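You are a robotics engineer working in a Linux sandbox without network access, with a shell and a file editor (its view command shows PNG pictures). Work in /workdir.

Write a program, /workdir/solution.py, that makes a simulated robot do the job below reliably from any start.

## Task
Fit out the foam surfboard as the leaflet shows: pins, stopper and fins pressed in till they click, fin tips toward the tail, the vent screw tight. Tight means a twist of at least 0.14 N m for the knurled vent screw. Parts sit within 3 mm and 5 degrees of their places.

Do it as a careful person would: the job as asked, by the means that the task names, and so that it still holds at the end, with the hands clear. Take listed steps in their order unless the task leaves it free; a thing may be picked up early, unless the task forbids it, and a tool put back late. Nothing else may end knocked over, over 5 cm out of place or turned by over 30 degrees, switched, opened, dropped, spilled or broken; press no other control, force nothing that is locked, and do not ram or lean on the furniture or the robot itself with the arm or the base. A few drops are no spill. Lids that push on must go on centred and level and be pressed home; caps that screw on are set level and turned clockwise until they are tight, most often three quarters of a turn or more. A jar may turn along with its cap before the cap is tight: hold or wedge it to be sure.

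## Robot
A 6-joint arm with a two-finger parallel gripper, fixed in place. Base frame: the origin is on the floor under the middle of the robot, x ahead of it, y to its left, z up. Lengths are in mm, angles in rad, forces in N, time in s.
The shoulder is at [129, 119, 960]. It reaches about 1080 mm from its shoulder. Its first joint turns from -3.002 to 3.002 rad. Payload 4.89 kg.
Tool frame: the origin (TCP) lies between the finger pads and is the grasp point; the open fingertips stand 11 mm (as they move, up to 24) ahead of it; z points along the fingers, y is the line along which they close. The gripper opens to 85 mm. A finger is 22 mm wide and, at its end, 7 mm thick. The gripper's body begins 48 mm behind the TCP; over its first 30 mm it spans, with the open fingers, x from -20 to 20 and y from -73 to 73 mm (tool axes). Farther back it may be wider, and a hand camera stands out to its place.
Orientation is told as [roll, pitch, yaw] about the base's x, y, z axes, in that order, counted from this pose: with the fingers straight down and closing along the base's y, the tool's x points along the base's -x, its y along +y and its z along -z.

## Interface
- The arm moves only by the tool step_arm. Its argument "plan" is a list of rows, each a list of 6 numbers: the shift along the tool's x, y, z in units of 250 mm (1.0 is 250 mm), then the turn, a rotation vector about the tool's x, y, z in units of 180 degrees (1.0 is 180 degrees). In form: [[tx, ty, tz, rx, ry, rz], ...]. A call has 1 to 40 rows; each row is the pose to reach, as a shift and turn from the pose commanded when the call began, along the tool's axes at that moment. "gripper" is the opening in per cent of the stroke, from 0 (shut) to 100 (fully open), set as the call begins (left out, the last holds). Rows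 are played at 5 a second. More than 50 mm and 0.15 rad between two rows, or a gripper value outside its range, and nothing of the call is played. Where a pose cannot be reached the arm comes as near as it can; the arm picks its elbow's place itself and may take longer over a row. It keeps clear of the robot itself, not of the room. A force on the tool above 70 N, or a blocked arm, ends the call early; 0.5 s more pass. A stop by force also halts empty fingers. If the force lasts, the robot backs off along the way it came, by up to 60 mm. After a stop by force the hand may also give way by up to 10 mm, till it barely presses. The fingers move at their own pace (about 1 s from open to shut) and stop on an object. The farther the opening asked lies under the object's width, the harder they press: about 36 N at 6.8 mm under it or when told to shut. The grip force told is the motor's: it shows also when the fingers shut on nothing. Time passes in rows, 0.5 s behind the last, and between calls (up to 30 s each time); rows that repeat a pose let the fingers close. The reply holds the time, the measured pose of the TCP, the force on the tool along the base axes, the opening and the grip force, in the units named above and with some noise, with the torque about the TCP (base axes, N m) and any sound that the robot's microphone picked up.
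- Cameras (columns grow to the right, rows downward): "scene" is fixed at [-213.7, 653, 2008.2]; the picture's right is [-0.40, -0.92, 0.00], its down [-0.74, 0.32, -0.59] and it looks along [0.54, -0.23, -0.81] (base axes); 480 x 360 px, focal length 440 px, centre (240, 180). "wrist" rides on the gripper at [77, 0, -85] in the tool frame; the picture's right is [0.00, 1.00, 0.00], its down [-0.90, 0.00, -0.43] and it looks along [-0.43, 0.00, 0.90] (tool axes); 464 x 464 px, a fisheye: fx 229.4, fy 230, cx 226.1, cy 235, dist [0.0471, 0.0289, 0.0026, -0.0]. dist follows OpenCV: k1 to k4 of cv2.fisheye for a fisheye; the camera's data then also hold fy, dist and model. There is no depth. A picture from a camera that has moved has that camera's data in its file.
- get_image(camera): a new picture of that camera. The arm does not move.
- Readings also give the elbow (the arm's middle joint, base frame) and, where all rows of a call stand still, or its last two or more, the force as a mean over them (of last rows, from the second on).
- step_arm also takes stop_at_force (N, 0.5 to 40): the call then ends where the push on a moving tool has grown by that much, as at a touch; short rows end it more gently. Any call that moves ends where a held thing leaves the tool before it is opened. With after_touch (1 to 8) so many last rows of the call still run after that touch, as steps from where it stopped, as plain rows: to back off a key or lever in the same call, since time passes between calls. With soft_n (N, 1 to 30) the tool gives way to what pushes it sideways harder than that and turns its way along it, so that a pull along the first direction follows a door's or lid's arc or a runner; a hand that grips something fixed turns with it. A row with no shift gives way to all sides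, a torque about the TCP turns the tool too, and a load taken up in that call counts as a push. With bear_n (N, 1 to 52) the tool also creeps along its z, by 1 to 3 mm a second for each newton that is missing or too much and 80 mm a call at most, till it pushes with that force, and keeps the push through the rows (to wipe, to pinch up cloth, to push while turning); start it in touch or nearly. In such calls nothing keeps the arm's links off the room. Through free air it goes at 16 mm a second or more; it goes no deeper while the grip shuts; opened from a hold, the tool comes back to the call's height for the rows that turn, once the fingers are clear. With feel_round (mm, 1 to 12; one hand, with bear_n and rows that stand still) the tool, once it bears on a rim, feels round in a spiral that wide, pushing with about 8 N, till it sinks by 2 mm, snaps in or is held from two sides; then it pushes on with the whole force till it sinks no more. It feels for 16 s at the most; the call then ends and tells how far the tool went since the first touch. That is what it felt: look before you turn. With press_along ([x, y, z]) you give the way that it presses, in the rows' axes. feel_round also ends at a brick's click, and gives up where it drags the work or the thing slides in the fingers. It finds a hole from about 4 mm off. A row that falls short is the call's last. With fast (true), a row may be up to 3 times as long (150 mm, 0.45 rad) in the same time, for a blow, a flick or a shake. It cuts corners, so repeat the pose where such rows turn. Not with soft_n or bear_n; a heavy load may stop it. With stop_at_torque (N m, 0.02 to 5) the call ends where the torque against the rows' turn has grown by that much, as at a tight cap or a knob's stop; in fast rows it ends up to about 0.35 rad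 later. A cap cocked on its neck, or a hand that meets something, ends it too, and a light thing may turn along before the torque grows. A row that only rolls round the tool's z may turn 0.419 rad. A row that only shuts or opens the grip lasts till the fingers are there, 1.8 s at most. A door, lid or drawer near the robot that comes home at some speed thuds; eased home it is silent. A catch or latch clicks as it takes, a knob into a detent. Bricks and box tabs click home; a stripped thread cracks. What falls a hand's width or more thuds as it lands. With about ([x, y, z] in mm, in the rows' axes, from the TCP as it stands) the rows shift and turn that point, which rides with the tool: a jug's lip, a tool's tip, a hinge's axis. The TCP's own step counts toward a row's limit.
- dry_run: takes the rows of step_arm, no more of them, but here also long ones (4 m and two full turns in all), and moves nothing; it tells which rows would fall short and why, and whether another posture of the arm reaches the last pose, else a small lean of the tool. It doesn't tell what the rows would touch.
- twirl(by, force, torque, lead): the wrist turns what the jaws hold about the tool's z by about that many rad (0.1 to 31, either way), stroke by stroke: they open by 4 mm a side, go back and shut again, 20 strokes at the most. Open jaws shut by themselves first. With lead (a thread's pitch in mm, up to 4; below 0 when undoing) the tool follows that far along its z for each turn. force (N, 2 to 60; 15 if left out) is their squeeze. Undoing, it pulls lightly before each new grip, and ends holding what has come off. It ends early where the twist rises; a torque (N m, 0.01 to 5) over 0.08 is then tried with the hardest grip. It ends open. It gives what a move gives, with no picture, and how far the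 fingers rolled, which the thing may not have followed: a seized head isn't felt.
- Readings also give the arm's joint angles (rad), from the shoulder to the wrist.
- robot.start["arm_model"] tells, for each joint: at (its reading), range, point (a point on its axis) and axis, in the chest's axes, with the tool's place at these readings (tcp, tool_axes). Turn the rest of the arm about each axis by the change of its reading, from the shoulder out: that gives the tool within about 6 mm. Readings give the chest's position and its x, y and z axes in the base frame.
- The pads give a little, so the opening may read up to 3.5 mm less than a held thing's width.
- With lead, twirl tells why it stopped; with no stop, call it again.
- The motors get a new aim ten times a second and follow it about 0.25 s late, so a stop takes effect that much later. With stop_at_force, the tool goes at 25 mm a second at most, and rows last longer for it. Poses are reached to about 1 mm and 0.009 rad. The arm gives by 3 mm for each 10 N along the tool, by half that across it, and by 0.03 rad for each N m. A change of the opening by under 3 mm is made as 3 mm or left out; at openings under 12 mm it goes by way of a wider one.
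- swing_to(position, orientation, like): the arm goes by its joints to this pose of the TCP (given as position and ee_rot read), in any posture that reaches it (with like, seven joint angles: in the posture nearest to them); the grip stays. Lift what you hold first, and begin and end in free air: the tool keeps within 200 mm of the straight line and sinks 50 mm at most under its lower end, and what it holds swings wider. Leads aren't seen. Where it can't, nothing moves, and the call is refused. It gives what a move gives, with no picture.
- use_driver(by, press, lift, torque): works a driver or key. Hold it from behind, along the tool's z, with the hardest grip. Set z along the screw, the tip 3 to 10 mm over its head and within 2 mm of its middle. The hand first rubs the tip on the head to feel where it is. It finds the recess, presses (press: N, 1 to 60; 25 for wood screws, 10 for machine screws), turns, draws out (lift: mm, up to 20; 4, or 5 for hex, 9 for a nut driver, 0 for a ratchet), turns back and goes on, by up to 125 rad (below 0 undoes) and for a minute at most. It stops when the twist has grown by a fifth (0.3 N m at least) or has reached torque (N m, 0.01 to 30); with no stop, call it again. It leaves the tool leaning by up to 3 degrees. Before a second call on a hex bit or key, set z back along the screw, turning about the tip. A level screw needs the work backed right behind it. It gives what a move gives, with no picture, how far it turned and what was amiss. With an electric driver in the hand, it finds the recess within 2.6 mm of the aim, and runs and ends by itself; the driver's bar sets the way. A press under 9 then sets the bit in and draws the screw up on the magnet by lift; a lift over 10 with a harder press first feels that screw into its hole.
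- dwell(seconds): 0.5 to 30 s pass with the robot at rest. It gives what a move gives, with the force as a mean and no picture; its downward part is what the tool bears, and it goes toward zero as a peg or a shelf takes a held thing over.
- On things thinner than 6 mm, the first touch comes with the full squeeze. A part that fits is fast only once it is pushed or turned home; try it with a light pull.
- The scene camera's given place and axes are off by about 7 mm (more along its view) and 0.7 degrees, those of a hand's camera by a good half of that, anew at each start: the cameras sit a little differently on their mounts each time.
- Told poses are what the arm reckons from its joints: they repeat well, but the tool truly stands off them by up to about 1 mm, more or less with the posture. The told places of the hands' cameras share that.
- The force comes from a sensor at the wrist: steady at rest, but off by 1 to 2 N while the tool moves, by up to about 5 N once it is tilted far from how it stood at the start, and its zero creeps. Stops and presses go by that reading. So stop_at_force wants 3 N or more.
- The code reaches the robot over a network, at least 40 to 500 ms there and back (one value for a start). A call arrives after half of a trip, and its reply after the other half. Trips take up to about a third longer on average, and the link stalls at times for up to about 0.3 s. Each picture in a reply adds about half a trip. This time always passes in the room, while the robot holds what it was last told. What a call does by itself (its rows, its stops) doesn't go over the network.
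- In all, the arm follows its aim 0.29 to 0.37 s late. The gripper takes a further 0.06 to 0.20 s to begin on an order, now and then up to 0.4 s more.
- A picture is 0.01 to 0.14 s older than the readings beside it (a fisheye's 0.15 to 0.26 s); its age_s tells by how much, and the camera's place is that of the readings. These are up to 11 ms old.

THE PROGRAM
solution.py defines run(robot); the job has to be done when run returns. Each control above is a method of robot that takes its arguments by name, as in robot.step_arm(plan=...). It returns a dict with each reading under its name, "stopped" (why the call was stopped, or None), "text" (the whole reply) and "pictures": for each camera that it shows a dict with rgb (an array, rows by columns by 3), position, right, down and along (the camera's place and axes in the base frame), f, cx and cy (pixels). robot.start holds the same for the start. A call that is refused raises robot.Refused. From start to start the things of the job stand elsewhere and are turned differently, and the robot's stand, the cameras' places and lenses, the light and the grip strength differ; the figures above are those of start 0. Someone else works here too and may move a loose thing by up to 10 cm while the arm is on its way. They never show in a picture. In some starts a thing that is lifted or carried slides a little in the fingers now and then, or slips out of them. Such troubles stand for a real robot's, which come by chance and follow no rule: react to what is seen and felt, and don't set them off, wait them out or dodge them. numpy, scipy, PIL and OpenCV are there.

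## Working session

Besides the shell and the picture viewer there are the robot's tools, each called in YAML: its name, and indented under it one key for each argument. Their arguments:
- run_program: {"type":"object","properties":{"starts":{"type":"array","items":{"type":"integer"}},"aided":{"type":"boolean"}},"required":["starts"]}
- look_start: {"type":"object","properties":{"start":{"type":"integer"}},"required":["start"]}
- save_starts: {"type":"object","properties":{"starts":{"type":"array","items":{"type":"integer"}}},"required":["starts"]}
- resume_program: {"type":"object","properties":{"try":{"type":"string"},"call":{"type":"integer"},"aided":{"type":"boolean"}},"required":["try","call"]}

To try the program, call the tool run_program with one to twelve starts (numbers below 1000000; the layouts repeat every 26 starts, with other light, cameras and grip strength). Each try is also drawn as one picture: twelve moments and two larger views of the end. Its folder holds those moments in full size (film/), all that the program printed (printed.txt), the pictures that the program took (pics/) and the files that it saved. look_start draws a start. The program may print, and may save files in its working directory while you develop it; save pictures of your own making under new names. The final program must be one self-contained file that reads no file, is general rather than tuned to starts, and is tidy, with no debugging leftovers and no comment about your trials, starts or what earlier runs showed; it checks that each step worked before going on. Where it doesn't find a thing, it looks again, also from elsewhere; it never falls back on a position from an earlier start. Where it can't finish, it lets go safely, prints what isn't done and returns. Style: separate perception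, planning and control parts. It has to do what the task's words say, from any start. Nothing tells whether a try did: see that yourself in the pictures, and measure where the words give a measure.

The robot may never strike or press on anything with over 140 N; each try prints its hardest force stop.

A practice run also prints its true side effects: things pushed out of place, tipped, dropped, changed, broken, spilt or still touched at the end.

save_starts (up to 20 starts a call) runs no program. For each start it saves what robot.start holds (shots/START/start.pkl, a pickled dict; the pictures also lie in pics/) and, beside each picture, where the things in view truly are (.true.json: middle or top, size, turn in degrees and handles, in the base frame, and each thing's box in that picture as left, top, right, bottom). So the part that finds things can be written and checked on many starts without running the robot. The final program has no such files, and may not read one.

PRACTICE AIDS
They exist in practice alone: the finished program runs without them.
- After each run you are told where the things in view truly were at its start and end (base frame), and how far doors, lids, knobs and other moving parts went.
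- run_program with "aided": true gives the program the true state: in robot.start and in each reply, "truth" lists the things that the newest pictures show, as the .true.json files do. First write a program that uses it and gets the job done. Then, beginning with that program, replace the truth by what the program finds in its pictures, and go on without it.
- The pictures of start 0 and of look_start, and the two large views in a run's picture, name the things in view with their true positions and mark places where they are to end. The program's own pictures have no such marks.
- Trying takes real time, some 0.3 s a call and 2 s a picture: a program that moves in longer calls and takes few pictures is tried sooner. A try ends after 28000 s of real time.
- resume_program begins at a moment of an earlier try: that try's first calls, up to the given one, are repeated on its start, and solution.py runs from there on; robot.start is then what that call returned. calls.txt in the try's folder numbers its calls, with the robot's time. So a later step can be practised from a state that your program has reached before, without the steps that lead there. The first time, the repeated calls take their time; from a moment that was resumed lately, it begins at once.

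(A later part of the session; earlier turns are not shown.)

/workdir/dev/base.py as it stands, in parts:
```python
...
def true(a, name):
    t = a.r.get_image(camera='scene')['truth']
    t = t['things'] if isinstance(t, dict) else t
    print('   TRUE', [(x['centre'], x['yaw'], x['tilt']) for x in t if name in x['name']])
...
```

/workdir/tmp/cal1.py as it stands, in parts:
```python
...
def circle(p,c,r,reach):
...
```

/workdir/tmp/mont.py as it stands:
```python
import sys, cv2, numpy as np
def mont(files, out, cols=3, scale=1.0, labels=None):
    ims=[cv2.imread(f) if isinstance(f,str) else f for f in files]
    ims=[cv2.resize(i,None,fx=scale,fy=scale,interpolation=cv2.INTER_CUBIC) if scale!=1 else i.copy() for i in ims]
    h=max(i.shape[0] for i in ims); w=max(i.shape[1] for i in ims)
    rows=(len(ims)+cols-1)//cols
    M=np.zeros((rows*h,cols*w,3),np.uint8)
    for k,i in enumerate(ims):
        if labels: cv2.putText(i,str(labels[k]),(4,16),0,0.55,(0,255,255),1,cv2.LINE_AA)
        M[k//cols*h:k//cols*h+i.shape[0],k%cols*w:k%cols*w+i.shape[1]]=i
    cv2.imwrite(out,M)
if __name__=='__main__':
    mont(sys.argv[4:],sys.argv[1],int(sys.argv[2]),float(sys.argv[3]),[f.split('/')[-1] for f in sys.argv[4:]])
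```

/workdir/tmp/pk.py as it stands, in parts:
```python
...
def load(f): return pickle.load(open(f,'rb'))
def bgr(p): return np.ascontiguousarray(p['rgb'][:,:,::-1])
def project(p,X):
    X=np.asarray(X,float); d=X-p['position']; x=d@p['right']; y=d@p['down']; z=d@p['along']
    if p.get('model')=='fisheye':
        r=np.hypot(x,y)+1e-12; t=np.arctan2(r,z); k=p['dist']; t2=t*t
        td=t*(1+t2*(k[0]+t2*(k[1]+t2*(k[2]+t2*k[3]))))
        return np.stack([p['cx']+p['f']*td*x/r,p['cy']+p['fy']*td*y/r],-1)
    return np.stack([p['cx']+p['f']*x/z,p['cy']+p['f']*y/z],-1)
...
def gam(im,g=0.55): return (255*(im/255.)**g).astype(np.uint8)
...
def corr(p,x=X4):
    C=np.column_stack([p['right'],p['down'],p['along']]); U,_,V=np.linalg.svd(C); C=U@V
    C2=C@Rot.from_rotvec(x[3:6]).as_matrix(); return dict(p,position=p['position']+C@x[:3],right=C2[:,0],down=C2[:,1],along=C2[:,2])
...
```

View /workdir/tmp/m1.png

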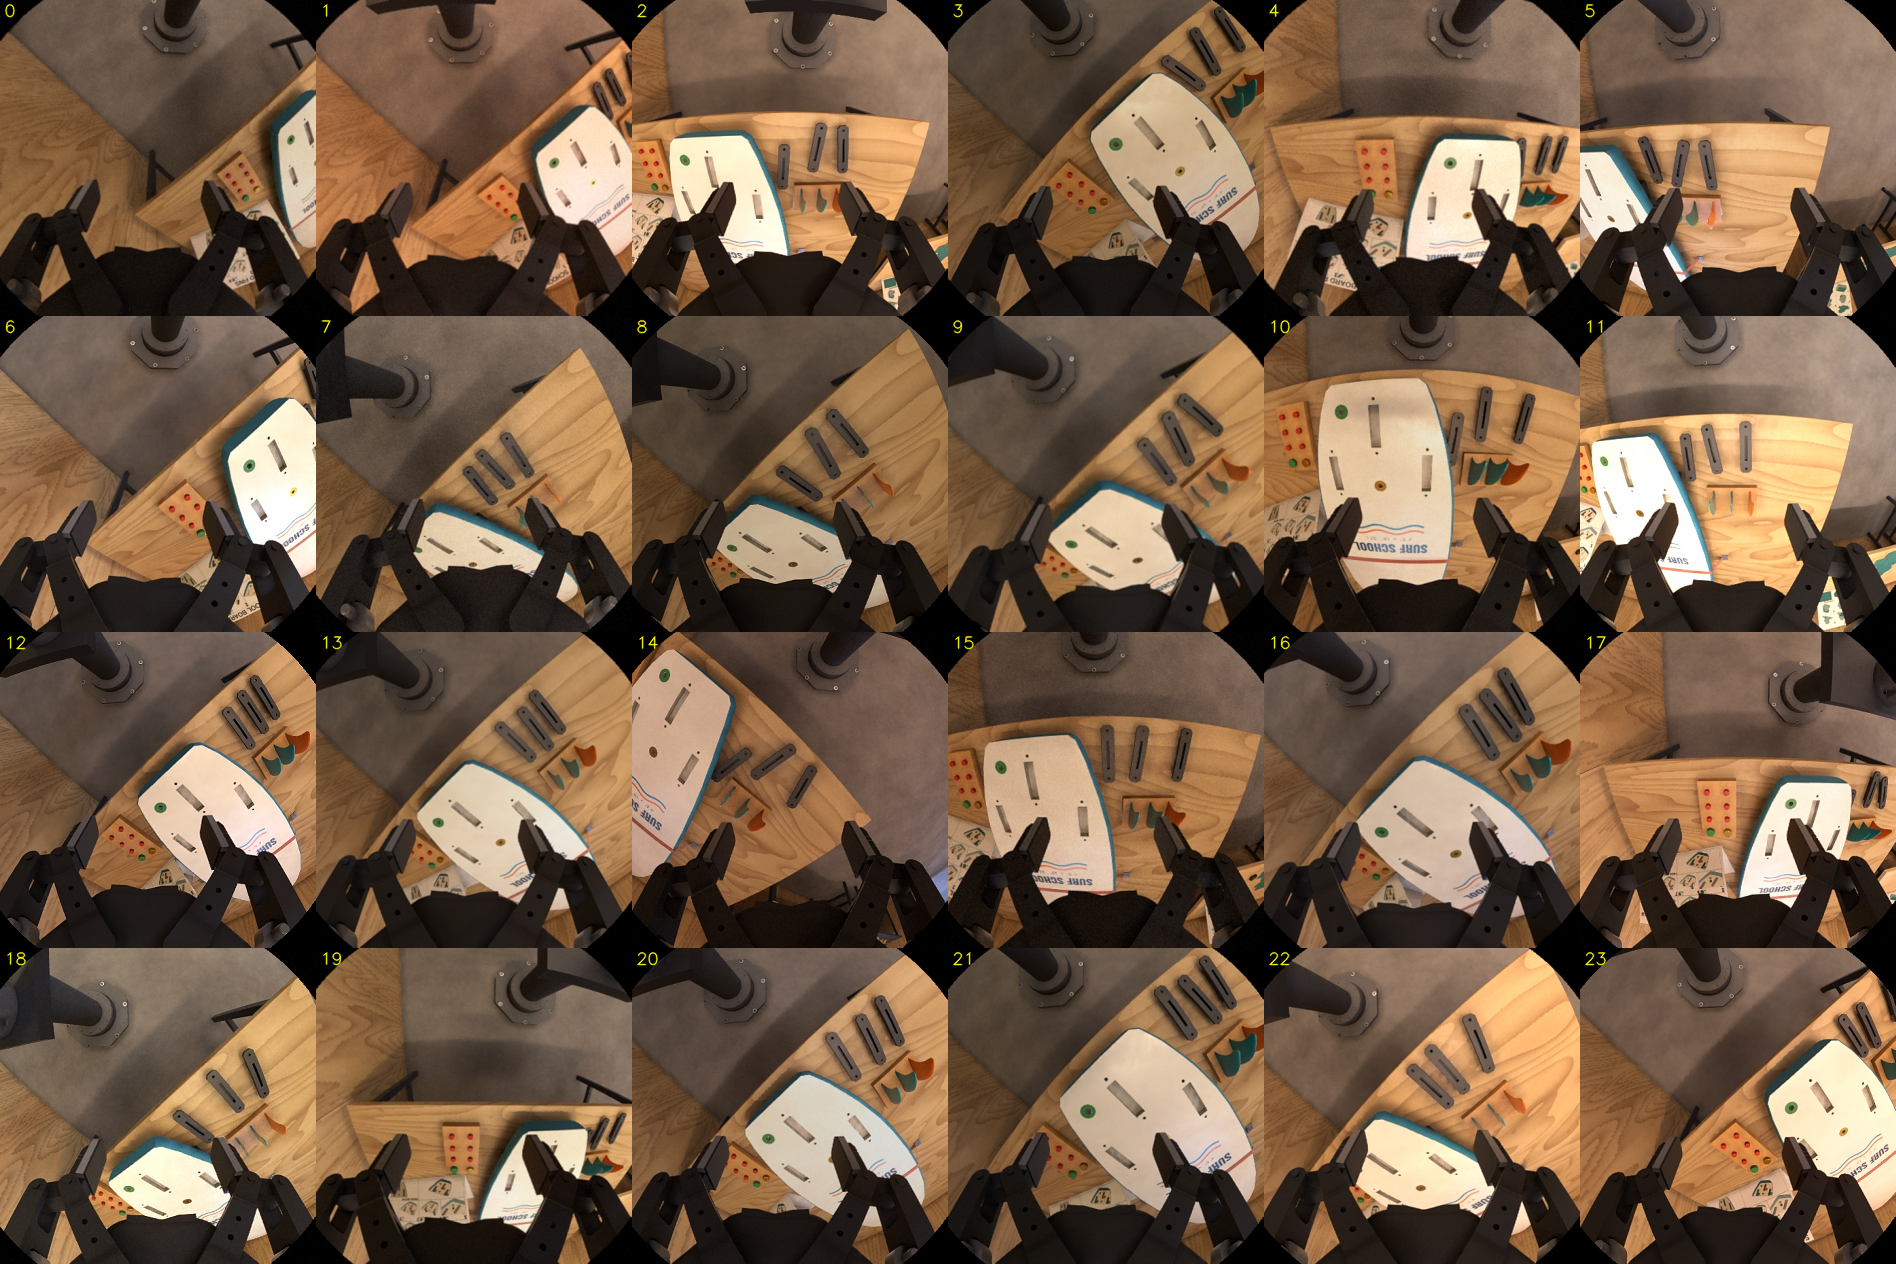

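View /workdir/tmp/m2.png

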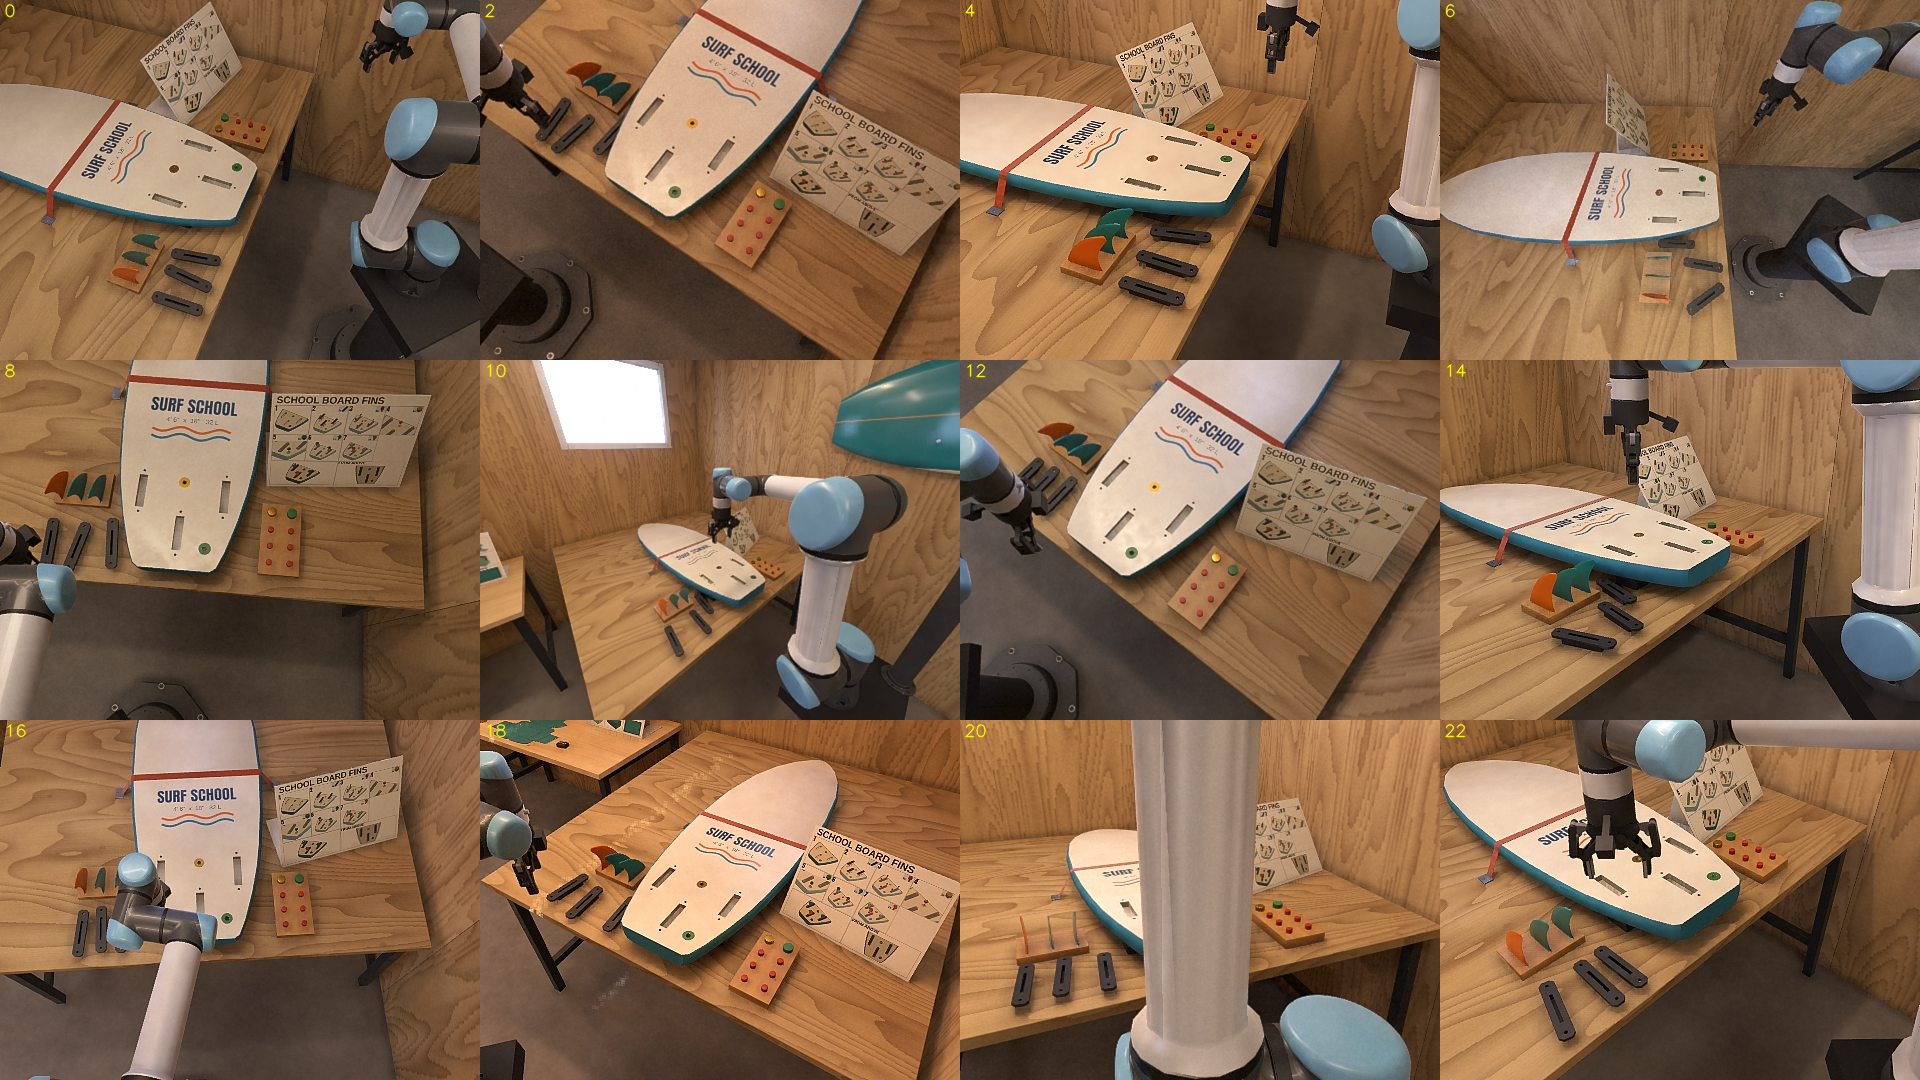

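```bash
mkdir -p /workdir/src && cd /workdir/src && cat > 1_geometry.py <<'E'
"""Fit out a foam surfboard as its leaflet shows.

The order is: three fin boxes, six pins, the vent screw, the leash stopper,
two side fins, the centre fin. Everything is found with the wrist camera.

Lengths are in mm, angles in rad and poses are 4 x 4 matrices. Once the board
is found, all poses are in the board's frame: the origin lies on the deck in
the middle of the centre pocket, x points to the nose and z up.
"""
import itertools
import math
from dataclasses import dataclass
from functools import cached_property

import cv2
import numpy as np
from scipy import ndimage
from scipy.optimize import least_squares, minimize
from scipy.spatial import ConvexHull
from scipy.spatial.transform import Rotation

# =============================================================================
# Geometry
# =============================================================================

X, Y, Z = np.eye(3)
DOWN = np.diag([-1.0, 1.0, -1.0])


def unit(vectors):
    return vectors / (np.linalg.norm(vectors, axis=-1, keepdims=True) + 1e-12)


def turn(vector):
    return Rotation.from_rotvec(vector).as_matrix()


def turn_vector(rotation):
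    return Rotation.from_matrix(rotation).as_rotvec()


def wrap(angle):
    return (angle + math.pi) % (2 * math.pi) - math.pi


def pose(position=(0, 0, 0), rotation=np.eye(3)):
    matrix = np.eye(4)
    matrix[:3, :3], matrix[:3, 3] = rotation, position
    return matrix


def inverse(frame):
    return pose(-frame[:3, 3] @ frame[:3, :3], frame[:3, :3].T)


def place(frame, points):
    return points @ frame[:3, :3].T + frame[:3, 3]


def shifted(frame, shift):
    return pose(frame[:3, 3] + shift, frame[:3, :3])


def nudged(frame, change):
    """The frame after a shift and a turn along its own axes."""
    return frame @ pose(change[:3], turn(change[3:]))


def distance(first, second):
    return float(np.linalg.norm(first[:3, 3] - second[:3, 3]))


def lean(frame):
    """The angle between a frame's z and the vertical."""
    return math.acos(np.clip(frame[2, 2], -1, 1))


def heading(frame):
    return math.atan2(frame[1, 0] - frame[0, 1], frame[0, 0] + frame[1, 1])


def swing(start, end):
    """The smallest rotation that takes one direction into another."""
    axis = np.cross(start, end)
    return turn(unit(axis) * math.atan2(np.linalg.norm(axis), start @ end))


class Solid:
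    """A convex body, known by its corners and by the planes of its faces."""

    def __init__(self, corners, planes=None):
        self.corners = np.asarray(corners, float)
        if planes is None:
            planes = np.unique(ConvexHull(self.corners).equations.round(5), axis=0)
        self.planes = planes

    def placed(self, frame):
        return Solid(place(frame, self.corners), self.planes @ inverse(frame))

    @cached_property
    def bounds(self):
        return self.corners.min(axis=0), self.corners.max(axis=0)

    def gap(self, points):
        """How far points lie outside it, at the least; negative inside."""
        return (points @ self.planes[:, :3].T + self.planes[:, 3]).max(axis=-1)

    def entry(self, eye, rays, margin=0.0):
        """Where rays from an eye enter it, in ray lengths; infinite for a miss."""
        height = self.planes[:, :3] @ eye + self.planes[:, 3] - margin
        slope = rays @ self.planes[:, :3].T
        slope = np.where(np.abs(slope) < 1e-9, 1e-9, slope)
        crossing = -height / slope
        enter = np.where(slope < 0, crossing, 0).max(axis=-1)
        leave = np.where(slope > 0, crossing, np.inf).min(axis=-1)
        return np.where(enter < leave, enter, np.inf)

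    def outline(self, eye, spacing):
        """Points on its silhouette, `spacing` rad apart, and the way out at each."""
        rays = self.corners - eye
        axis = unit(unit(rays).mean(axis=0))
        flat = rays @ swing(Z, axis)[:, :2] / np.maximum(rays @ axis, 1e-3)[:, None]
        ring = rays[cv2.convexHull(flat.astype(np.float32), returnPoints=False).ravel()]
        sides = np.roll(ring, -1, axis=0) - ring
        spans = np.linalg.norm(np.roll(unit(ring), -1, axis=0) - unit(ring), axis=1)
        ends = np.cumsum(spans)
        count = max(8, int(ends[-1] / spacing))
        marks = (np.arange(count) + 0.5) * ends[-1] / count
        index = np.searchsorted(ends, marks)
        share = 1 - (ends[index] - marks) / spans[index]
        points = ring[index] + sides[index] * share[:, None]
        return points + eye, unit(np.cross(sides[index], points))


def block(low, high):
    return Solid(list(itertools.product(*zip(low, high))))


def prism(outline, bottom, top):
    return Solid([(x, y, z) for x, y in outline for z in (bottom, top)])


def lathe(profile, sides=24):
    """A round body about z from its (radius, height) pairs."""
    angles = np.arange(sides) * 2 * math.pi / sides
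    return Solid([(r * math.cos(a), r * math.sin(a), z) for r, z in profile for a in angles])


def lattice(low, high, step):
    """Evenly spaced points that fill a box, as an array of x by y by z by 3."""
    axes = [np.linspace(a, b, max(1, round((b - a) / step) + 1)) for a, b in zip(low, high)]
    return np.stack(np.meshgrid(*axes, indexing="ij"), axis=-1)


def gap_to(solids, points):
    return np.min([solid.gap(points) for solid in solids], axis=0)


E
cat > 2_models.py <<'E'
# =============================================================================
# Models: the parts, the board and the hand
# =============================================================================

FLANGE = 8.0
CAMERA = np.array([77.0, 0.0, -85.0])
FULL_OPENING = 85.0


def fingertip(opening):
    """How far the fingertips stand ahead of the TCP: the fingers swing on links."""
    return math.sqrt(57.5 ** 2 - (opening / 2 - 5.7) ** 2) - 33


def hand_solids(opening):
    """The fingers, their links and the gripper's body, in the tool's frame."""
    y, z = opening / 2, fingertip(opening)
    knuckle = 57.5 + 11 * math.sin(opening / FULL_OPENING * math.pi / 2)
    shapes = [
        (11.0, [(y, z), (y + 7, z), (y + 14, z - 36), (y, z - 38)]),
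        (13.5, [(y + 6, z - 30), (y + 14, z - 30), (y + 33, z - 46), (y + 33, z - 56), (y + 6, z - 50)]),
        (19.5, [(y + 6, z - 40), (y + 18, z - 40), (19, -88), (6, -84)]),
        (19.5, [(y + 33, z - 46), (y + 20, z - 48), (knuckle - 12, -95), (knuckle + 5, -95),
                (knuckle + 5, -75)]),
    ]
    solids = [Solid([(x, side * a, b) for x in (-half, half) for a, b in shape])
              for half, shape in shapes for side in (-1, 1)]
    palm = [(x, a, -70) for x in (-30, 30) for a in (-20, 20)]
    palm += [(x, a, b) for x in (-37, 37) for a in (-38, 38) for b in (-100, -150)]
    return solids + [Solid(palm)]


E
cd ../tmp && cat > h1.py <<'E'
from pk import *; from mont import *
exec(open('../src/1_geometry.py').read()); exec(open('../src/2_models.py').read())
ims=[]
for w in (0,20,45,85):
    p=corr(load('../runs/012_start4/w%d.pkl'%w)); T=pose(p['tcp'],p['R'])
    im=cv2.resize(gam(bgr(p),0.45),None,fx=2,fy=2,interpolation=cv2.INTER_CUBIC)
    for k,s in enumerate(hand_solids(w)):
        P,n=s.placed(T).outline(p['position'],0.012)
        for uv in project(p,P)*2+.5: cv2.circle(im,(int(round(uv[0])),int(round(uv[1]))),1,[(0,255,0),(0,0,255),(255,255,0),(255,0,255),(0,255,255)][k//2],-1)
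    ims.append(im[400:])
mont(ims,'m1.png',2)
a=load('../runs/012_start4/w85.pkl'); import glob
f=sorted(glob.glob('../runs/012_start4/pics/*wrist.png'))[-1]; print(f,np.abs(cv2.imread(f).astype(int)-bgr(a)).max()); print(open(f[:-3]+'json').read())
E
python3 h1.py
```

```text
../runs/012_start4/pics/229_wrist.png 0
{"position": [723.0, -129.9, 984.6], "right": [-0.0023, 1.0, -0.0004], "down": [0.9019, 0.0023, 0.432], "along": [0.432, 0.0006, -0.9019], "f": 229.4, "cx": 226.1, "cy": 235.0, "fy": 230.0, "dist": [0.0471, 0.0289, 0.0026, -0.0], "model": "fisheye", "age_s": 0.188}
```

View /workdir/tmp/m1.png

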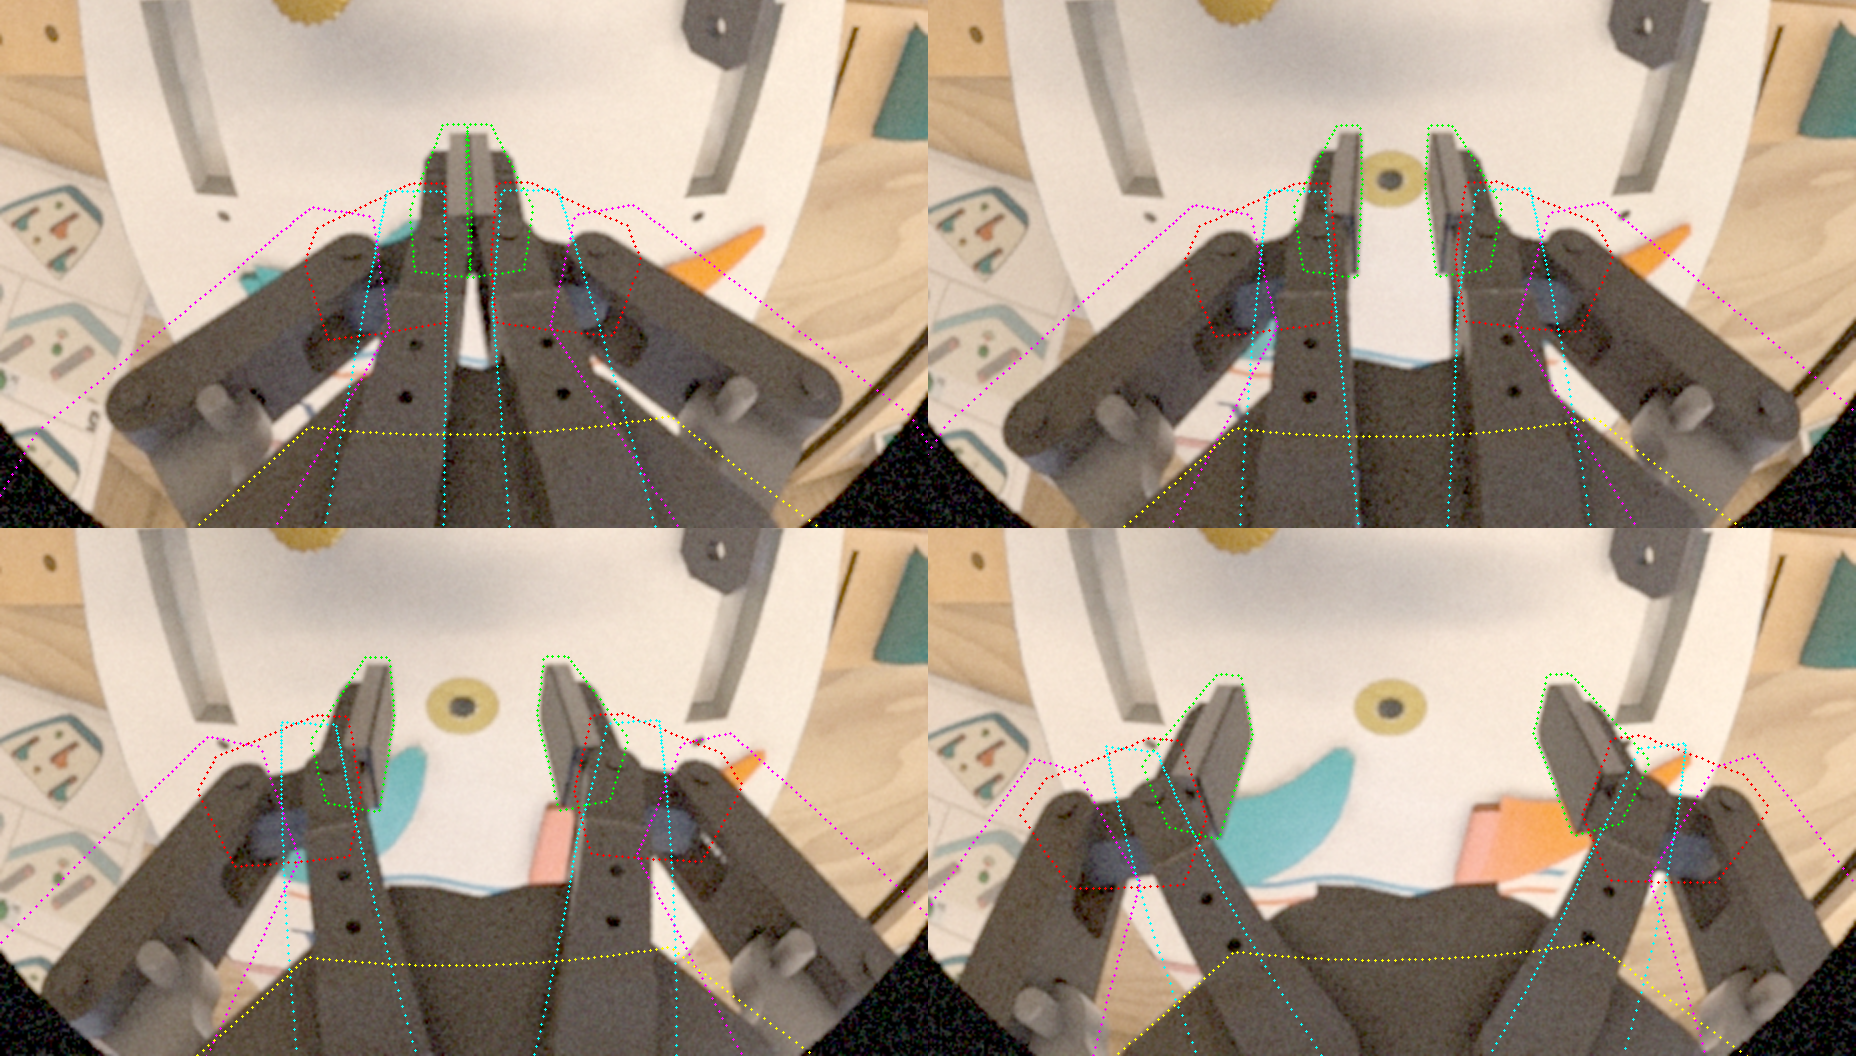

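```bash
cd /workdir/src && cat > 2_models.py <<'E'
# =============================================================================
# Models: the hand, the parts and the board
# =============================================================================

CAMERA = np.array([77.0, 0.0, -85.0])
FULL_OPENING = 85.0
FLANGE = 8.0


def fingertip(opening):
    """How far the fingertips stand ahead of the TCP: the fingers swing on links."""
    return math.sqrt(57.5 ** 2 - (opening / 2 - 5.7) ** 2) - 33


def hand_solids(opening):
    """The fingers, their links and the gripper's body, in the tool's frame."""
    y, z = opening / 2, fingertip(opening)
    knuckle = 61 + 8 * math.sin(opening / FULL_OPENING * math.pi / 2)
    back = -68 - opening / 4
    links = [
        (11.0, [(y, z), (y + 7, z), (y + 14, z - 38), (y, z - 38)]),
        (11.0, [(y + 6, z - 36), (y + 14, z - 36), (y + 33, z - 48), (y + 33, z - 57), (y + 6, z - 52)]),
        (19.5, [(y + 5, z - 46), (y + 18, z - 44), (19, -88), (4, -84)]),
        (12.0, [(y + 33, z - 48), (y + 20, z - 50), (30, -98), (knuckle, back - 12), (knuckle + 4, back)]),
    ]
    solids = [Solid([(x, side * a, b) for x in (-half, half) for a, b in shape])
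              for half, shape in links for side in (-1, 1)]
    palm = [(x, a, -54) for x in (-20, 20) for a in (-22, 22)]
    body = lathe([(39, -72), (39, -150)], sides=12)
    return solids + [Solid(np.vstack([palm, body.corners]))]


@dataclass(frozen=True, eq=False)
class Kind:
    """A sort of part. Its origin is the middle of the face that it is seated on."""
    name: str
    form: str       # "box", "plug" (a round head on a shank) or "fin"
    colour: str
    solids: tuple
    width: float    # across the faces that it is gripped by
    height: float   # above its origin
    depth: float    # below its origin

    @cached_property
    def corners(self):
        return np.vstack([solid.corners for solid in self.solids])


def box_kind():
    corner = [(78, 8), (69, 17)]
    outline = [(a * x, b * y) for x, y in corner for a in (-1, 1) for b in (-1, 1)]
    solids = (prism(outline, 0, FLANGE), block((-50, -11, -16), (50, 11, 0)))
    return Kind("fin box", "box", "black", solids, 34, FLANGE, 16)


def plug_kind(name, colour, head, height, shank, depth):
    solids = (lathe([(head / 2, 0), (head / 2, height - 1), (head / 2 - 1, height)]),
              lathe([(shank / 2, 0), (shank / 2, 2 - depth), (shank / 2 - 1.2, -depth)], sides=12))
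    return Kind(name, "plug", colour, solids, head, height, depth)


def fin_kind(name, colour, height):
    """A swept blade on a tab; each section is (share of height, rear, front, half thickness)."""
    sections = [(0, -48, 48, 3.5), (0.08, -44, 45, 3.5), (0.18, -42, 41, 3.5), (0.32, -41, 33.5, 3.5),
                (0.5, -44, 20, 3.5), (0.64, -50, 7, 3.2), (0.81, -62, -17, 2.8),
                (0.94, -70.5, -45, 2.0), (0.985, -69, -57, 1.5), (1, -65, -62, 1.0)]

    def blade(first, last):
        return Solid([(x, side * y, share * height)
                      for share, rear, front, half in sections[first:last + 1] for side in (-1, 1)
                      for x, y in ((rear, 0.6), (0.4 * rear + 0.6 * front, half), (front, 0.8))])

    solids = [blade(*span) for span in ((0, 1), (1, 3), (3, 4), (4, 5), (5, 9))]
    solids.append(block((-38.5, -3.2, -15), (38.5, 3.2, 0)))
    return Kind(name, "fin", colour, tuple(solids), 7, height, 15)


BOX = box_kind()
PIN = plug_kind("pin", "red", 18, 13, 6, 20)
VENT = plug_kind("vent screw", "brass", 27.5, 14, 10, 12)
STOPPER = plug_kind("leash stopper", "green", 30, 14, 12, 14)
SIDE_FIN = fin_kind("side fin", "teal", 100)
CENTRE_FIN = fin_kind("centre fin", "orange", 110)

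POCKETS = {"centre": (0, 0), "left": (120, 122), "right": (120, -122)}
POCKET_HALF = np.array([50.5, 12.0])
HOLES = {f"{name} {end}": (x + offset, y) for name, (x, y) in POCKETS.items()
         for end, offset in (("rear", -64), ("front", 64))}
VENT_RING, LEASH_RING = (155, 0), (-40, -80)
CIRCLES = [(*hole, 3.5) for hole in HOLES.values()] + [(*VENT_RING, 16), (*LEASH_RING, 17)]
DECK = [(-105, 100), (-93, 117), (-50, 135), (0, 151), (50, 166), (100, 178), (150, 188),
        (200, 196), (250, 202), (380, 211), (700, 211)]
BOARD = Solid([(x - (bulge if x < 0 else 0), side * (y + bulge), z) for x, y in DECK
               for side in (-1, 1) for bulge, z in ((0, 0), (6, -12), (6, -32), (-6, -60))])


@dataclass(eq=False)
class Part:
    kind: Kind
    pose: np.ndarray

    @property
    def position(self):
        return self.pose[:3, 3]

    @property
    def solids(self):
        return [solid.placed(self.pose) for solid in self.kind.solids]


@dataclass(eq=False)
class Seat:
    name: str
    kind: Kind
    pose: np.ndarray
    part: Part = None


def leaflet():
    """The places to be filled, in the order of the leaflet's steps."""
    def seat(name, kind, spot, height):
        return Seat(name, kind, pose((*spot, height)))

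    return ([seat(f"{name} fin box", BOX, spot, 0) for name, spot in POCKETS.items()]
            + [seat(f"{name} pin", PIN, spot, FLANGE) for name, spot in HOLES.items()]
            + [seat("vent screw", VENT, VENT_RING, 0), seat("leash stopper", STOPPER, LEASH_RING, 0)]
            + [seat(f"{name} fin", SIDE_FIN, POCKETS[name], FLANGE) for name in ("right", "left")]
            + [seat("centre fin", CENTRE_FIN, POCKETS["centre"], FLANGE)])


E
cat > 3_views.py <<'E'
# =============================================================================
# Perception: pictures
# =============================================================================

def ramp(values, zero, one):
    return np.clip((values - zero) / (one - zero), 0, 1)


class Camera:
    """The wrist camera's lens, and what is learnt about its mount and its colours."""

    def __init__(self, picture):
        self.focal = np.array([picture["f"], picture.get("fy", picture["f"])])
        self.centre = np.array([picture["cx"], picture["cy"]])
        self.distortion = np.r_[np.asarray(picture["dist"], float)[::-1], 1.0]
        self.size = np.array(picture["rgb"].shape[1::-1])
        self.mount = np.eye(4)
        self.white = np.ones(3, np.float32)

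    def pixels(self, rays):
        radius = np.hypot(rays[..., 0], rays[..., 1]) + 1e-9
        angle = np.arctan2(radius, rays[..., 2])
        scale = angle * np.polyval(self.distortion, angle ** 2) / radius
        return rays[..., :2] * scale[..., None] * self.focal + self.centre

    def rays(self, pixels):
        flat = (pixels - self.centre) / self.focal
        radius = np.linalg.norm(flat, axis=-1, keepdims=True)
        angles = np.linspace(0, 1.5, 600)
        angle = np.interp(radius, angles * np.polyval(self.distortion, angles ** 2), angles)
        return np.concatenate([unit(flat) * np.sin(angle), np.cos(angle)], axis=-1)

    def covers(self, pixels):
        """Whether pixels lie in the picture and inside the fisheye's circle."""
        inside = ((pixels >= 3) & (pixels <= self.size - 4)).all(axis=-1)
        return inside & (np.linalg.norm(pixels - self.centre, axis=-1) < 0.55 * self.size[0])


class View:
    """One picture with the poses of the camera and the tool that took it."""

    def __init__(self, camera, picture, frame, tool, opening):
        self.camera, self.tool, self.opening = camera, tool, opening
        self.rgb = picture["rgb"].astype(np.float32)
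        axes = np.column_stack([picture["right"], picture["down"], picture["along"]])
        self.told = inverse(frame) @ pose(picture["position"], Rotation.from_matrix(axes).as_matrix())
        self.pose = self.told @ camera.mount
        self.maps = {}

    @property
    def eye(self):
        return self.pose[:3, 3]

    def project(self, points):
        return self.camera.pixels((points - self.eye) @ self.pose[:3, :3])

    def rays(self, pixels):
        return self.camera.rays(pixels) @ self.pose[:3, :3].T

    @cached_property
    def hand(self):
        return [solid.placed(self.tool) for solid in hand_solids(self.opening)]

    @cached_property
    def clear(self):
        """1 where the picture shows the room, 0 where it shows the hand or nothing."""
        width, height = self.camera.size
        pixels = lattice((1.5, 1.5), (width - 2.5, height - 2.5), 4).transpose(1, 0, 2)
        rays = self.rays(pixels)
        entry = np.min([solid.entry(self.eye, rays, 2.0) for solid in self.hand], axis=0)
        free = np.isinf(entry) & self.camera.covers(pixels)
        return cv2.resize(free.astype(np.float32), (width, height))

    def sees(self, pixels):
        return sample(self.clear, pixels) > 0.9

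    def likeness(self, colour):
        if colour not in self.maps:
            smooth = cv2.GaussianBlur(self.rgb, (0, 0), 0.7)
            self.maps[colour] = colour_likeness(smooth / self.camera.white, colour).astype(np.float32)
        return self.maps[colour]


def sample(image, pixels):
    """The image's values at any array of pixel positions."""
    flat = pixels.reshape(-1, 2).astype(np.float32)
    count = len(flat)
    rows = np.zeros((count // 512 + 1, 512, 2), np.float32)
    rows.reshape(-1, 2)[:count] = flat
    values = cv2.remap(image, rows, None, cv2.INTER_LINEAR)
    return values.reshape(-1, *image.shape[2:])[:count].reshape(pixels.shape[:-1] + image.shape[2:])


def colour_likeness(rgb, colour):
    """From 0 to 1: how much each white-balanced pixel looks like a part's colour."""
    r, g, b = np.moveaxis(rgb + 6, -1, 0)
    return ramp(g / np.maximum(r, b), 1.03, 1.15)


E
cat > 4_board.py <<'E'
# =============================================================================
# Perception: the board, and the camera's mount
# =============================================================================

def deck_pattern():
    """Points of the deck in and around its openings, and whether each is bare white."""
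    around = [(math.cos(a), math.sin(a)) for a in np.arange(8) * math.pi / 4]
    dark = [np.add(ring, np.multiply(way, 9)) for ring in (VENT_RING, LEASH_RING) for way in around]
    bare = [np.add(ring, np.multiply(way, 27)) for ring in (VENT_RING, LEASH_RING) for way in around]
    for spot, x in itertools.product(POCKETS.values(), (-42, -14, 14, 42)):
        dark += [np.add(spot, (x, y)) for y in (-7, 7)]
        bare += [np.add(spot, (x, y)) for y in (-20, 20)]
    bare += [(x, y) for x in (20, 80, 200) for y in (-60, 60)]
    points = np.column_stack([dark + bare, np.zeros(len(dark) + len(bare))])
    return points, np.arange(len(points)) >= len(dark)


def board_pose(numbers):
    return pose(numbers[:3], turn(Z * numbers[3]))


def spot_board(view, heights):
    """The board's pose from one picture, or None: its pattern is tried round each green spot."""
    points, bare = deck_pattern()
    blue = cv2.GaussianBlur(view.rgb[..., 2], (0, 0), 1.0)
    shade = np.minimum(blue / (cv2.dilate(blue, np.ones((31, 31))) + 1), 0.9)

    def match(spots):
        pixels = view.project(spots)
        weight = view.sees(pixels) + 1e-6
        weight /= weight.sum(axis=-1, keepdims=True)
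        seen, meant = (v - (v * weight).sum(axis=-1, keepdims=True) for v in (sample(shade, pixels), bare))
        spread = np.sqrt((weight * seen ** 2).sum(axis=-1) * (weight * meant ** 2).sum(axis=-1))
        share = (weight > 1e-4).mean(axis=-1)
        return (weight * seen * meant).sum(axis=-1) / (spread + 1e-3) * np.minimum(1, share / 0.8)

    count, _, stats, centres = cv2.connectedComponentsWithStats(
        (view.likeness("green") * view.clear > 0.5).astype(np.uint8))
    yaws = np.arange(240) * math.pi / 120
    turned = np.array([(points - (*LEASH_RING, 0)) @ turn(Z * yaw).T for yaw in yaws])
    best, found = 0.68, None
    for index in sorted(range(1, count), key=lambda i: -stats[i, cv2.CC_STAT_AREA])[:10]:
        ray = view.rays(centres[index])
        if stats[index, cv2.CC_STAT_AREA] < 15 or ray[2] > -0.4:
            continue
        rings = view.eye + np.outer((heights - view.eye[2]) / ray[2], ray)
        scores = match(rings[:, None, None] + turned)
        level, yaw = np.unravel_index(scores.argmax(), scores.shape)
        guess = np.r_[rings[level] - turn(Z * yaws[yaw]) @ (*LEASH_RING, 0), yaws[yaw]]
        fit = minimize(lambda numbers: -match(place(board_pose(numbers), points)), guess,
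                       method="Nelder-Mead",
                       options={"initial_simplex": guess + np.eye(5, 4) * (4, 4, 8, 0.02), "maxfev": 150})
        if -fit.fun > best:
            best, found = -fit.fun, board_pose(fit.x)
    return found


def find_circle(view, centre, radius, reach):
    """The pixel at the middle of a dark disc of the deck that lies near `centre`, or None."""
    blue, step = np.ascontiguousarray(view.rgb[..., 2]), 0.5
    half = round(1.5 * radius + 1)
    disc = np.linalg.norm(lattice((-half, -half), (half, half), step), axis=-1) > radius
    span = np.array([half + reach, half + reach, 0])
    patch = sample(blue, view.project(centre + lattice(-span, span, step)[:, :, 0]))
    scores = cv2.matchTemplate(patch, disc.astype(np.float32), cv2.TM_CCOEFF_NORMED)
    if scores.max() < 0.7:
        return None
    centre = centre + np.r_[np.array(np.unravel_index(scores.argmax(), scores.shape)) * step - reach, 0]
    angles = np.arange(32) * math.pi / 16
    spokes = np.column_stack([np.cos(angles), np.sin(angles), np.zeros(32)])
    radii = radius + np.arange(-25, 26) / 10
    terms = spokes + Z
    for _ in range(2):
        pixels = view.project(centre + spokes[:, None] * radii[:, None])
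        if not view.sees(pixels).all():
            return None
        rise = ndimage.gaussian_filter1d(sample(blue, pixels), 5, axis=1, order=1, mode="nearest")
        edges = radii[rise.argmax(axis=1)]
        fit = least_squares(lambda x: terms @ x - edges, (0, 0, radius), loss="soft_l1", f_scale=0.2)
        centre = centre + (*fit.x[:2], 0)
    return view.project(centre) if fit.fun.std() < 0.5 else None


def calibrate(views):
    """Fit the board's pose and the camera's mount to the deck's holes and rings.

    The views are in the frame of a rough guess at the board. Gives both poses,
    or None if too few circles agree.
    """
    circles = np.array(CIRCLES, float)
    centres = circles * (1, 1, 0)
    camera = views[0].camera
    looseness = np.array([50, 50, 50, 0.5, 8, 8, 8, 0.02, 0.02, 0.02])
    numbers = np.zeros(10)

    def mounted(numbers):
        for view in views:
            view.pose = nudged(view.told @ camera.mount, numbers[4:])
        return place(board_pose(numbers), centres)

    def misses(numbers):
        spots = mounted(numbers)
        shown = {view: view.project(spots) for view in views}
        errors = [shown[view][index] - pixel for view, index, pixel in sightings]
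        return np.r_[np.ravel(errors), 0.3 * numbers / looseness]

    for reach in (18, 6, 3):
        spots = mounted(numbers)
        sightings = [(view, index, find_circle(view, spots[index], circles[index, 2], reach))
                     for view in views for index in range(len(circles))]
        sightings = [sighting for sighting in sightings if sighting[2] is not None]
        if len(sightings) < 2.5 * len(views):
            return None
        for scale in (3.0, 0.4):
            fit = least_squares(misses, numbers, loss="cauchy", f_scale=scale, x_scale=looseness)
            numbers = fit.x
    if len(sightings) < 4 * len(views) or np.median(np.abs(fit.fun)) > 0.4:
        return None
    return board_pose(numbers), nudged(camera.mount, numbers[4:])


def deck_white(views):
    """The colour of the bare deck, scaled to a green of 1."""
    points, bare = deck_pattern()
    colours = []
    for view in views:
        pixels = view.project(points[bare])
        colours.append(sample(view.rgb, pixels)[view.sees(pixels)])
    colours = np.vstack(colours)
    colours = colours[colours.max(axis=1) <= max(245, np.percentile(colours.max(axis=1), 10))]
    return np.median(colours / colours[:, 1:2], axis=0).astype(np.float32)


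E
cd ../tmp && cat > lib.py <<'E'
import glob, pickle, json, os, sys, time
from mont import mont
for f in sorted(glob.glob('/workdir/src/[0-9]_*.py')): exec(compile(open(f).read(),f,'exec'))
def load(f): return pickle.load(open(f,'rb'))
def true_board(T):
    f=[x for x in T if x['name']=='centre fin'][0]; yaw=math.radians(f['yaw']+90); B=turn(Z*yaw)
    return pose(np.array([*f['centre'][:2],830])-B@[130,380,0],B)
def bgr(v,g=1.0): return np.ascontiguousarray((255*(v.rgb[...,::-1]/255)**g).astype(np.uint8))
E
cat > b1.py <<'E'
from lib import *
for i in range(26):
    s=load('../shots/%d/start.pkl'%i); p=s['pictures']['wrist']; cam=Camera(p)
    tool=pose(s['position'],Rotation.from_euler('xyz',s['ee_rot']).as_matrix()@DOWN)
    v=View(cam,p,np.eye(4),tool,85.); t=time.time(); b=spot_board(v,np.arange(650,960,12.))
    print(i,None if b is None else (b[:3,3].round(),round(math.degrees(heading(b)),1)),round(time.time()-t,2))
E
python3 b1.py
```

```text
0 None 0.23
1 (array([575., 392., 829.]), 44.7) 0.17
2 (array([ 588., -332.,  828.]), -0.5) 0.21
3 (array([578., 394., 831.]), 44.9) 0.22
4 (array([ 699., -126.,  829.]), -0.4) 0.3
5 None 0.07
6 (array([572., 248., 841.]), 45.6) 0.23
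7 (array([592., 398., 817.]), 47.2) 0.08
8 (array([579., 391., 833.]), 46.4) 0.13
9 (array([588., 403., 832.]), 43.9) 0.12
10 (array([ 583., -130.,  839.]), 0.6) 0.2
11 (array([ 692., -132.,  831.]), 0.3) 0.17
12 (array([585., 397., 831.]), 45.5) 0.23
13 (array([586., 395., 834.]), 44.5) 0.21
14 (array([ 401., -585.,  836.]), -44.4) 0.12
15 (array([ 694., -134.,  827.]), 0.4) 0.16
16 (array([585., 392., 832.]), 44.3) 0.2
17 (array([ 485., -229.,  834.]), 0.1) 0.21
18 (array([588., 403., 829.]), 46.3) 0.12
19 None 0.17
20 (array([587., 393., 833.]), 44.9) 0.23
21 (array([585., 400., 827.]), 44.9) 0.24
22 None 0.08
23 (array([582., 397., 830.]), 45.3) 0.26
24 (array([589., 396., 820.]), 44.1) 0.16
25 (array([585., 395., 829.]), 44.8) 0.17
```

```bash
cd /workdir/tmp && cat > b2.py <<'E'
from lib import *
for i in (0,2,4,6,10,14,17,7,25):
    s=load('../shots/%d/start.pkl'%i); m=s['arm_model']; P=np.array(m['point'])+s['chest position']; A=np.array(m['axis'])
    T=json.load(open(glob.glob('../shots/%d/pics/*scene.true.json'%i)[0])); T=T['things'] if isinstance(T,dict) else T
    far=[]
    for x in T:
        if x['size'][1]>200 or x['size'][0]>200: continue
        c=np.array(x['centre']); r=np.hypot(*(c-P[0])[:2]); h=math.sqrt(r*r-134**2)-100; far.append((round(h),x['name'],round(math.sqrt(max(0,817**2-h*h))+P[0][2]-242)))
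    far.sort()
    print(i,s['chest position'],P[0].round(),s['joint angles'],far[0],far[-1],sorted(set(x['name'] for x in T)) if i==0 else '')
E
python3 b2.py
```

```text
0 [0.2, -0.0, 959.9] [ 60.   0. 960.] [-0.527, 0.052, 0.0, 1.538, 1.588, 1.571, -0.527] (527, 'fin box', 1342) (748, 'leash stopper', 1047) ['centre fin', 'fin box', 'knurled vent screw', 'leash stopper', 'push pin', 'side fin']
2 [0.2, 0.0, 960.0] [ 60.   0. 960.] [-0.621, -0.229, 0.0, 1.888, 1.663, 1.571, -0.62] (371, 'fin box', 1446) (803, 'leash stopper', 869) 
4 [-0.1, -0.0, 960.2] [ 60.   0. 960.] [-0.77, 0.157, 0.0, 1.504, 1.66, 1.571, -0.768] (500, 'fin box', 1364) (755, 'leash stopper', 1031) 
6 [0.1, 0.1, 960.0] [ 60.   0. 960.] [-0.405, -0.005, 0.0, 1.763, 1.759, 1.569, -0.407] (397, 'fin box', 1432) (720, 'leash stopper', 1104) 
10 [-0.1, -0.1, 959.8] [ 60.  -0. 960.] [-0.3, 0.112, 0.0, 1.543, 1.655, 1.571, -0.302] (407, 'fin box', 1426) (670, 'leash stopper', 1185) 
14 [0.1, 0.1, 960.0] [ 60.   0. 960.] [-0.81, 0.138, 0.0, 1.478, 1.616, 1.571, -0.812] (506, 'fin box', 1359) (793, 'leash stopper', 913) 
17 [-0.0, 0.1, 960.0] [ 60.   0. 960.] [-1.332, 0.059, 0.0, 1.573, 1.635, 1.571, -1.332] (262, 'fin box', 1492) (660, 'leash stopper', 1200) 
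7 [0.0, -0.1, 960.2] [ 60.  -0. 960.] [0.974, 0.061, 0.0, 1.674, 1.733, 1.571, 0.974] (512, 'fin box', 1355) (749, 'leash stopper', 1045) 
25 [0.1, 0.1, 960.2] [ 60.   0. 960.] [0.648, -0.045, 0.0, 1.845, 1.799, 1.573, 0.649] (529, 'fin box', 1341) (749, 'leash stopper', 1045) 
```

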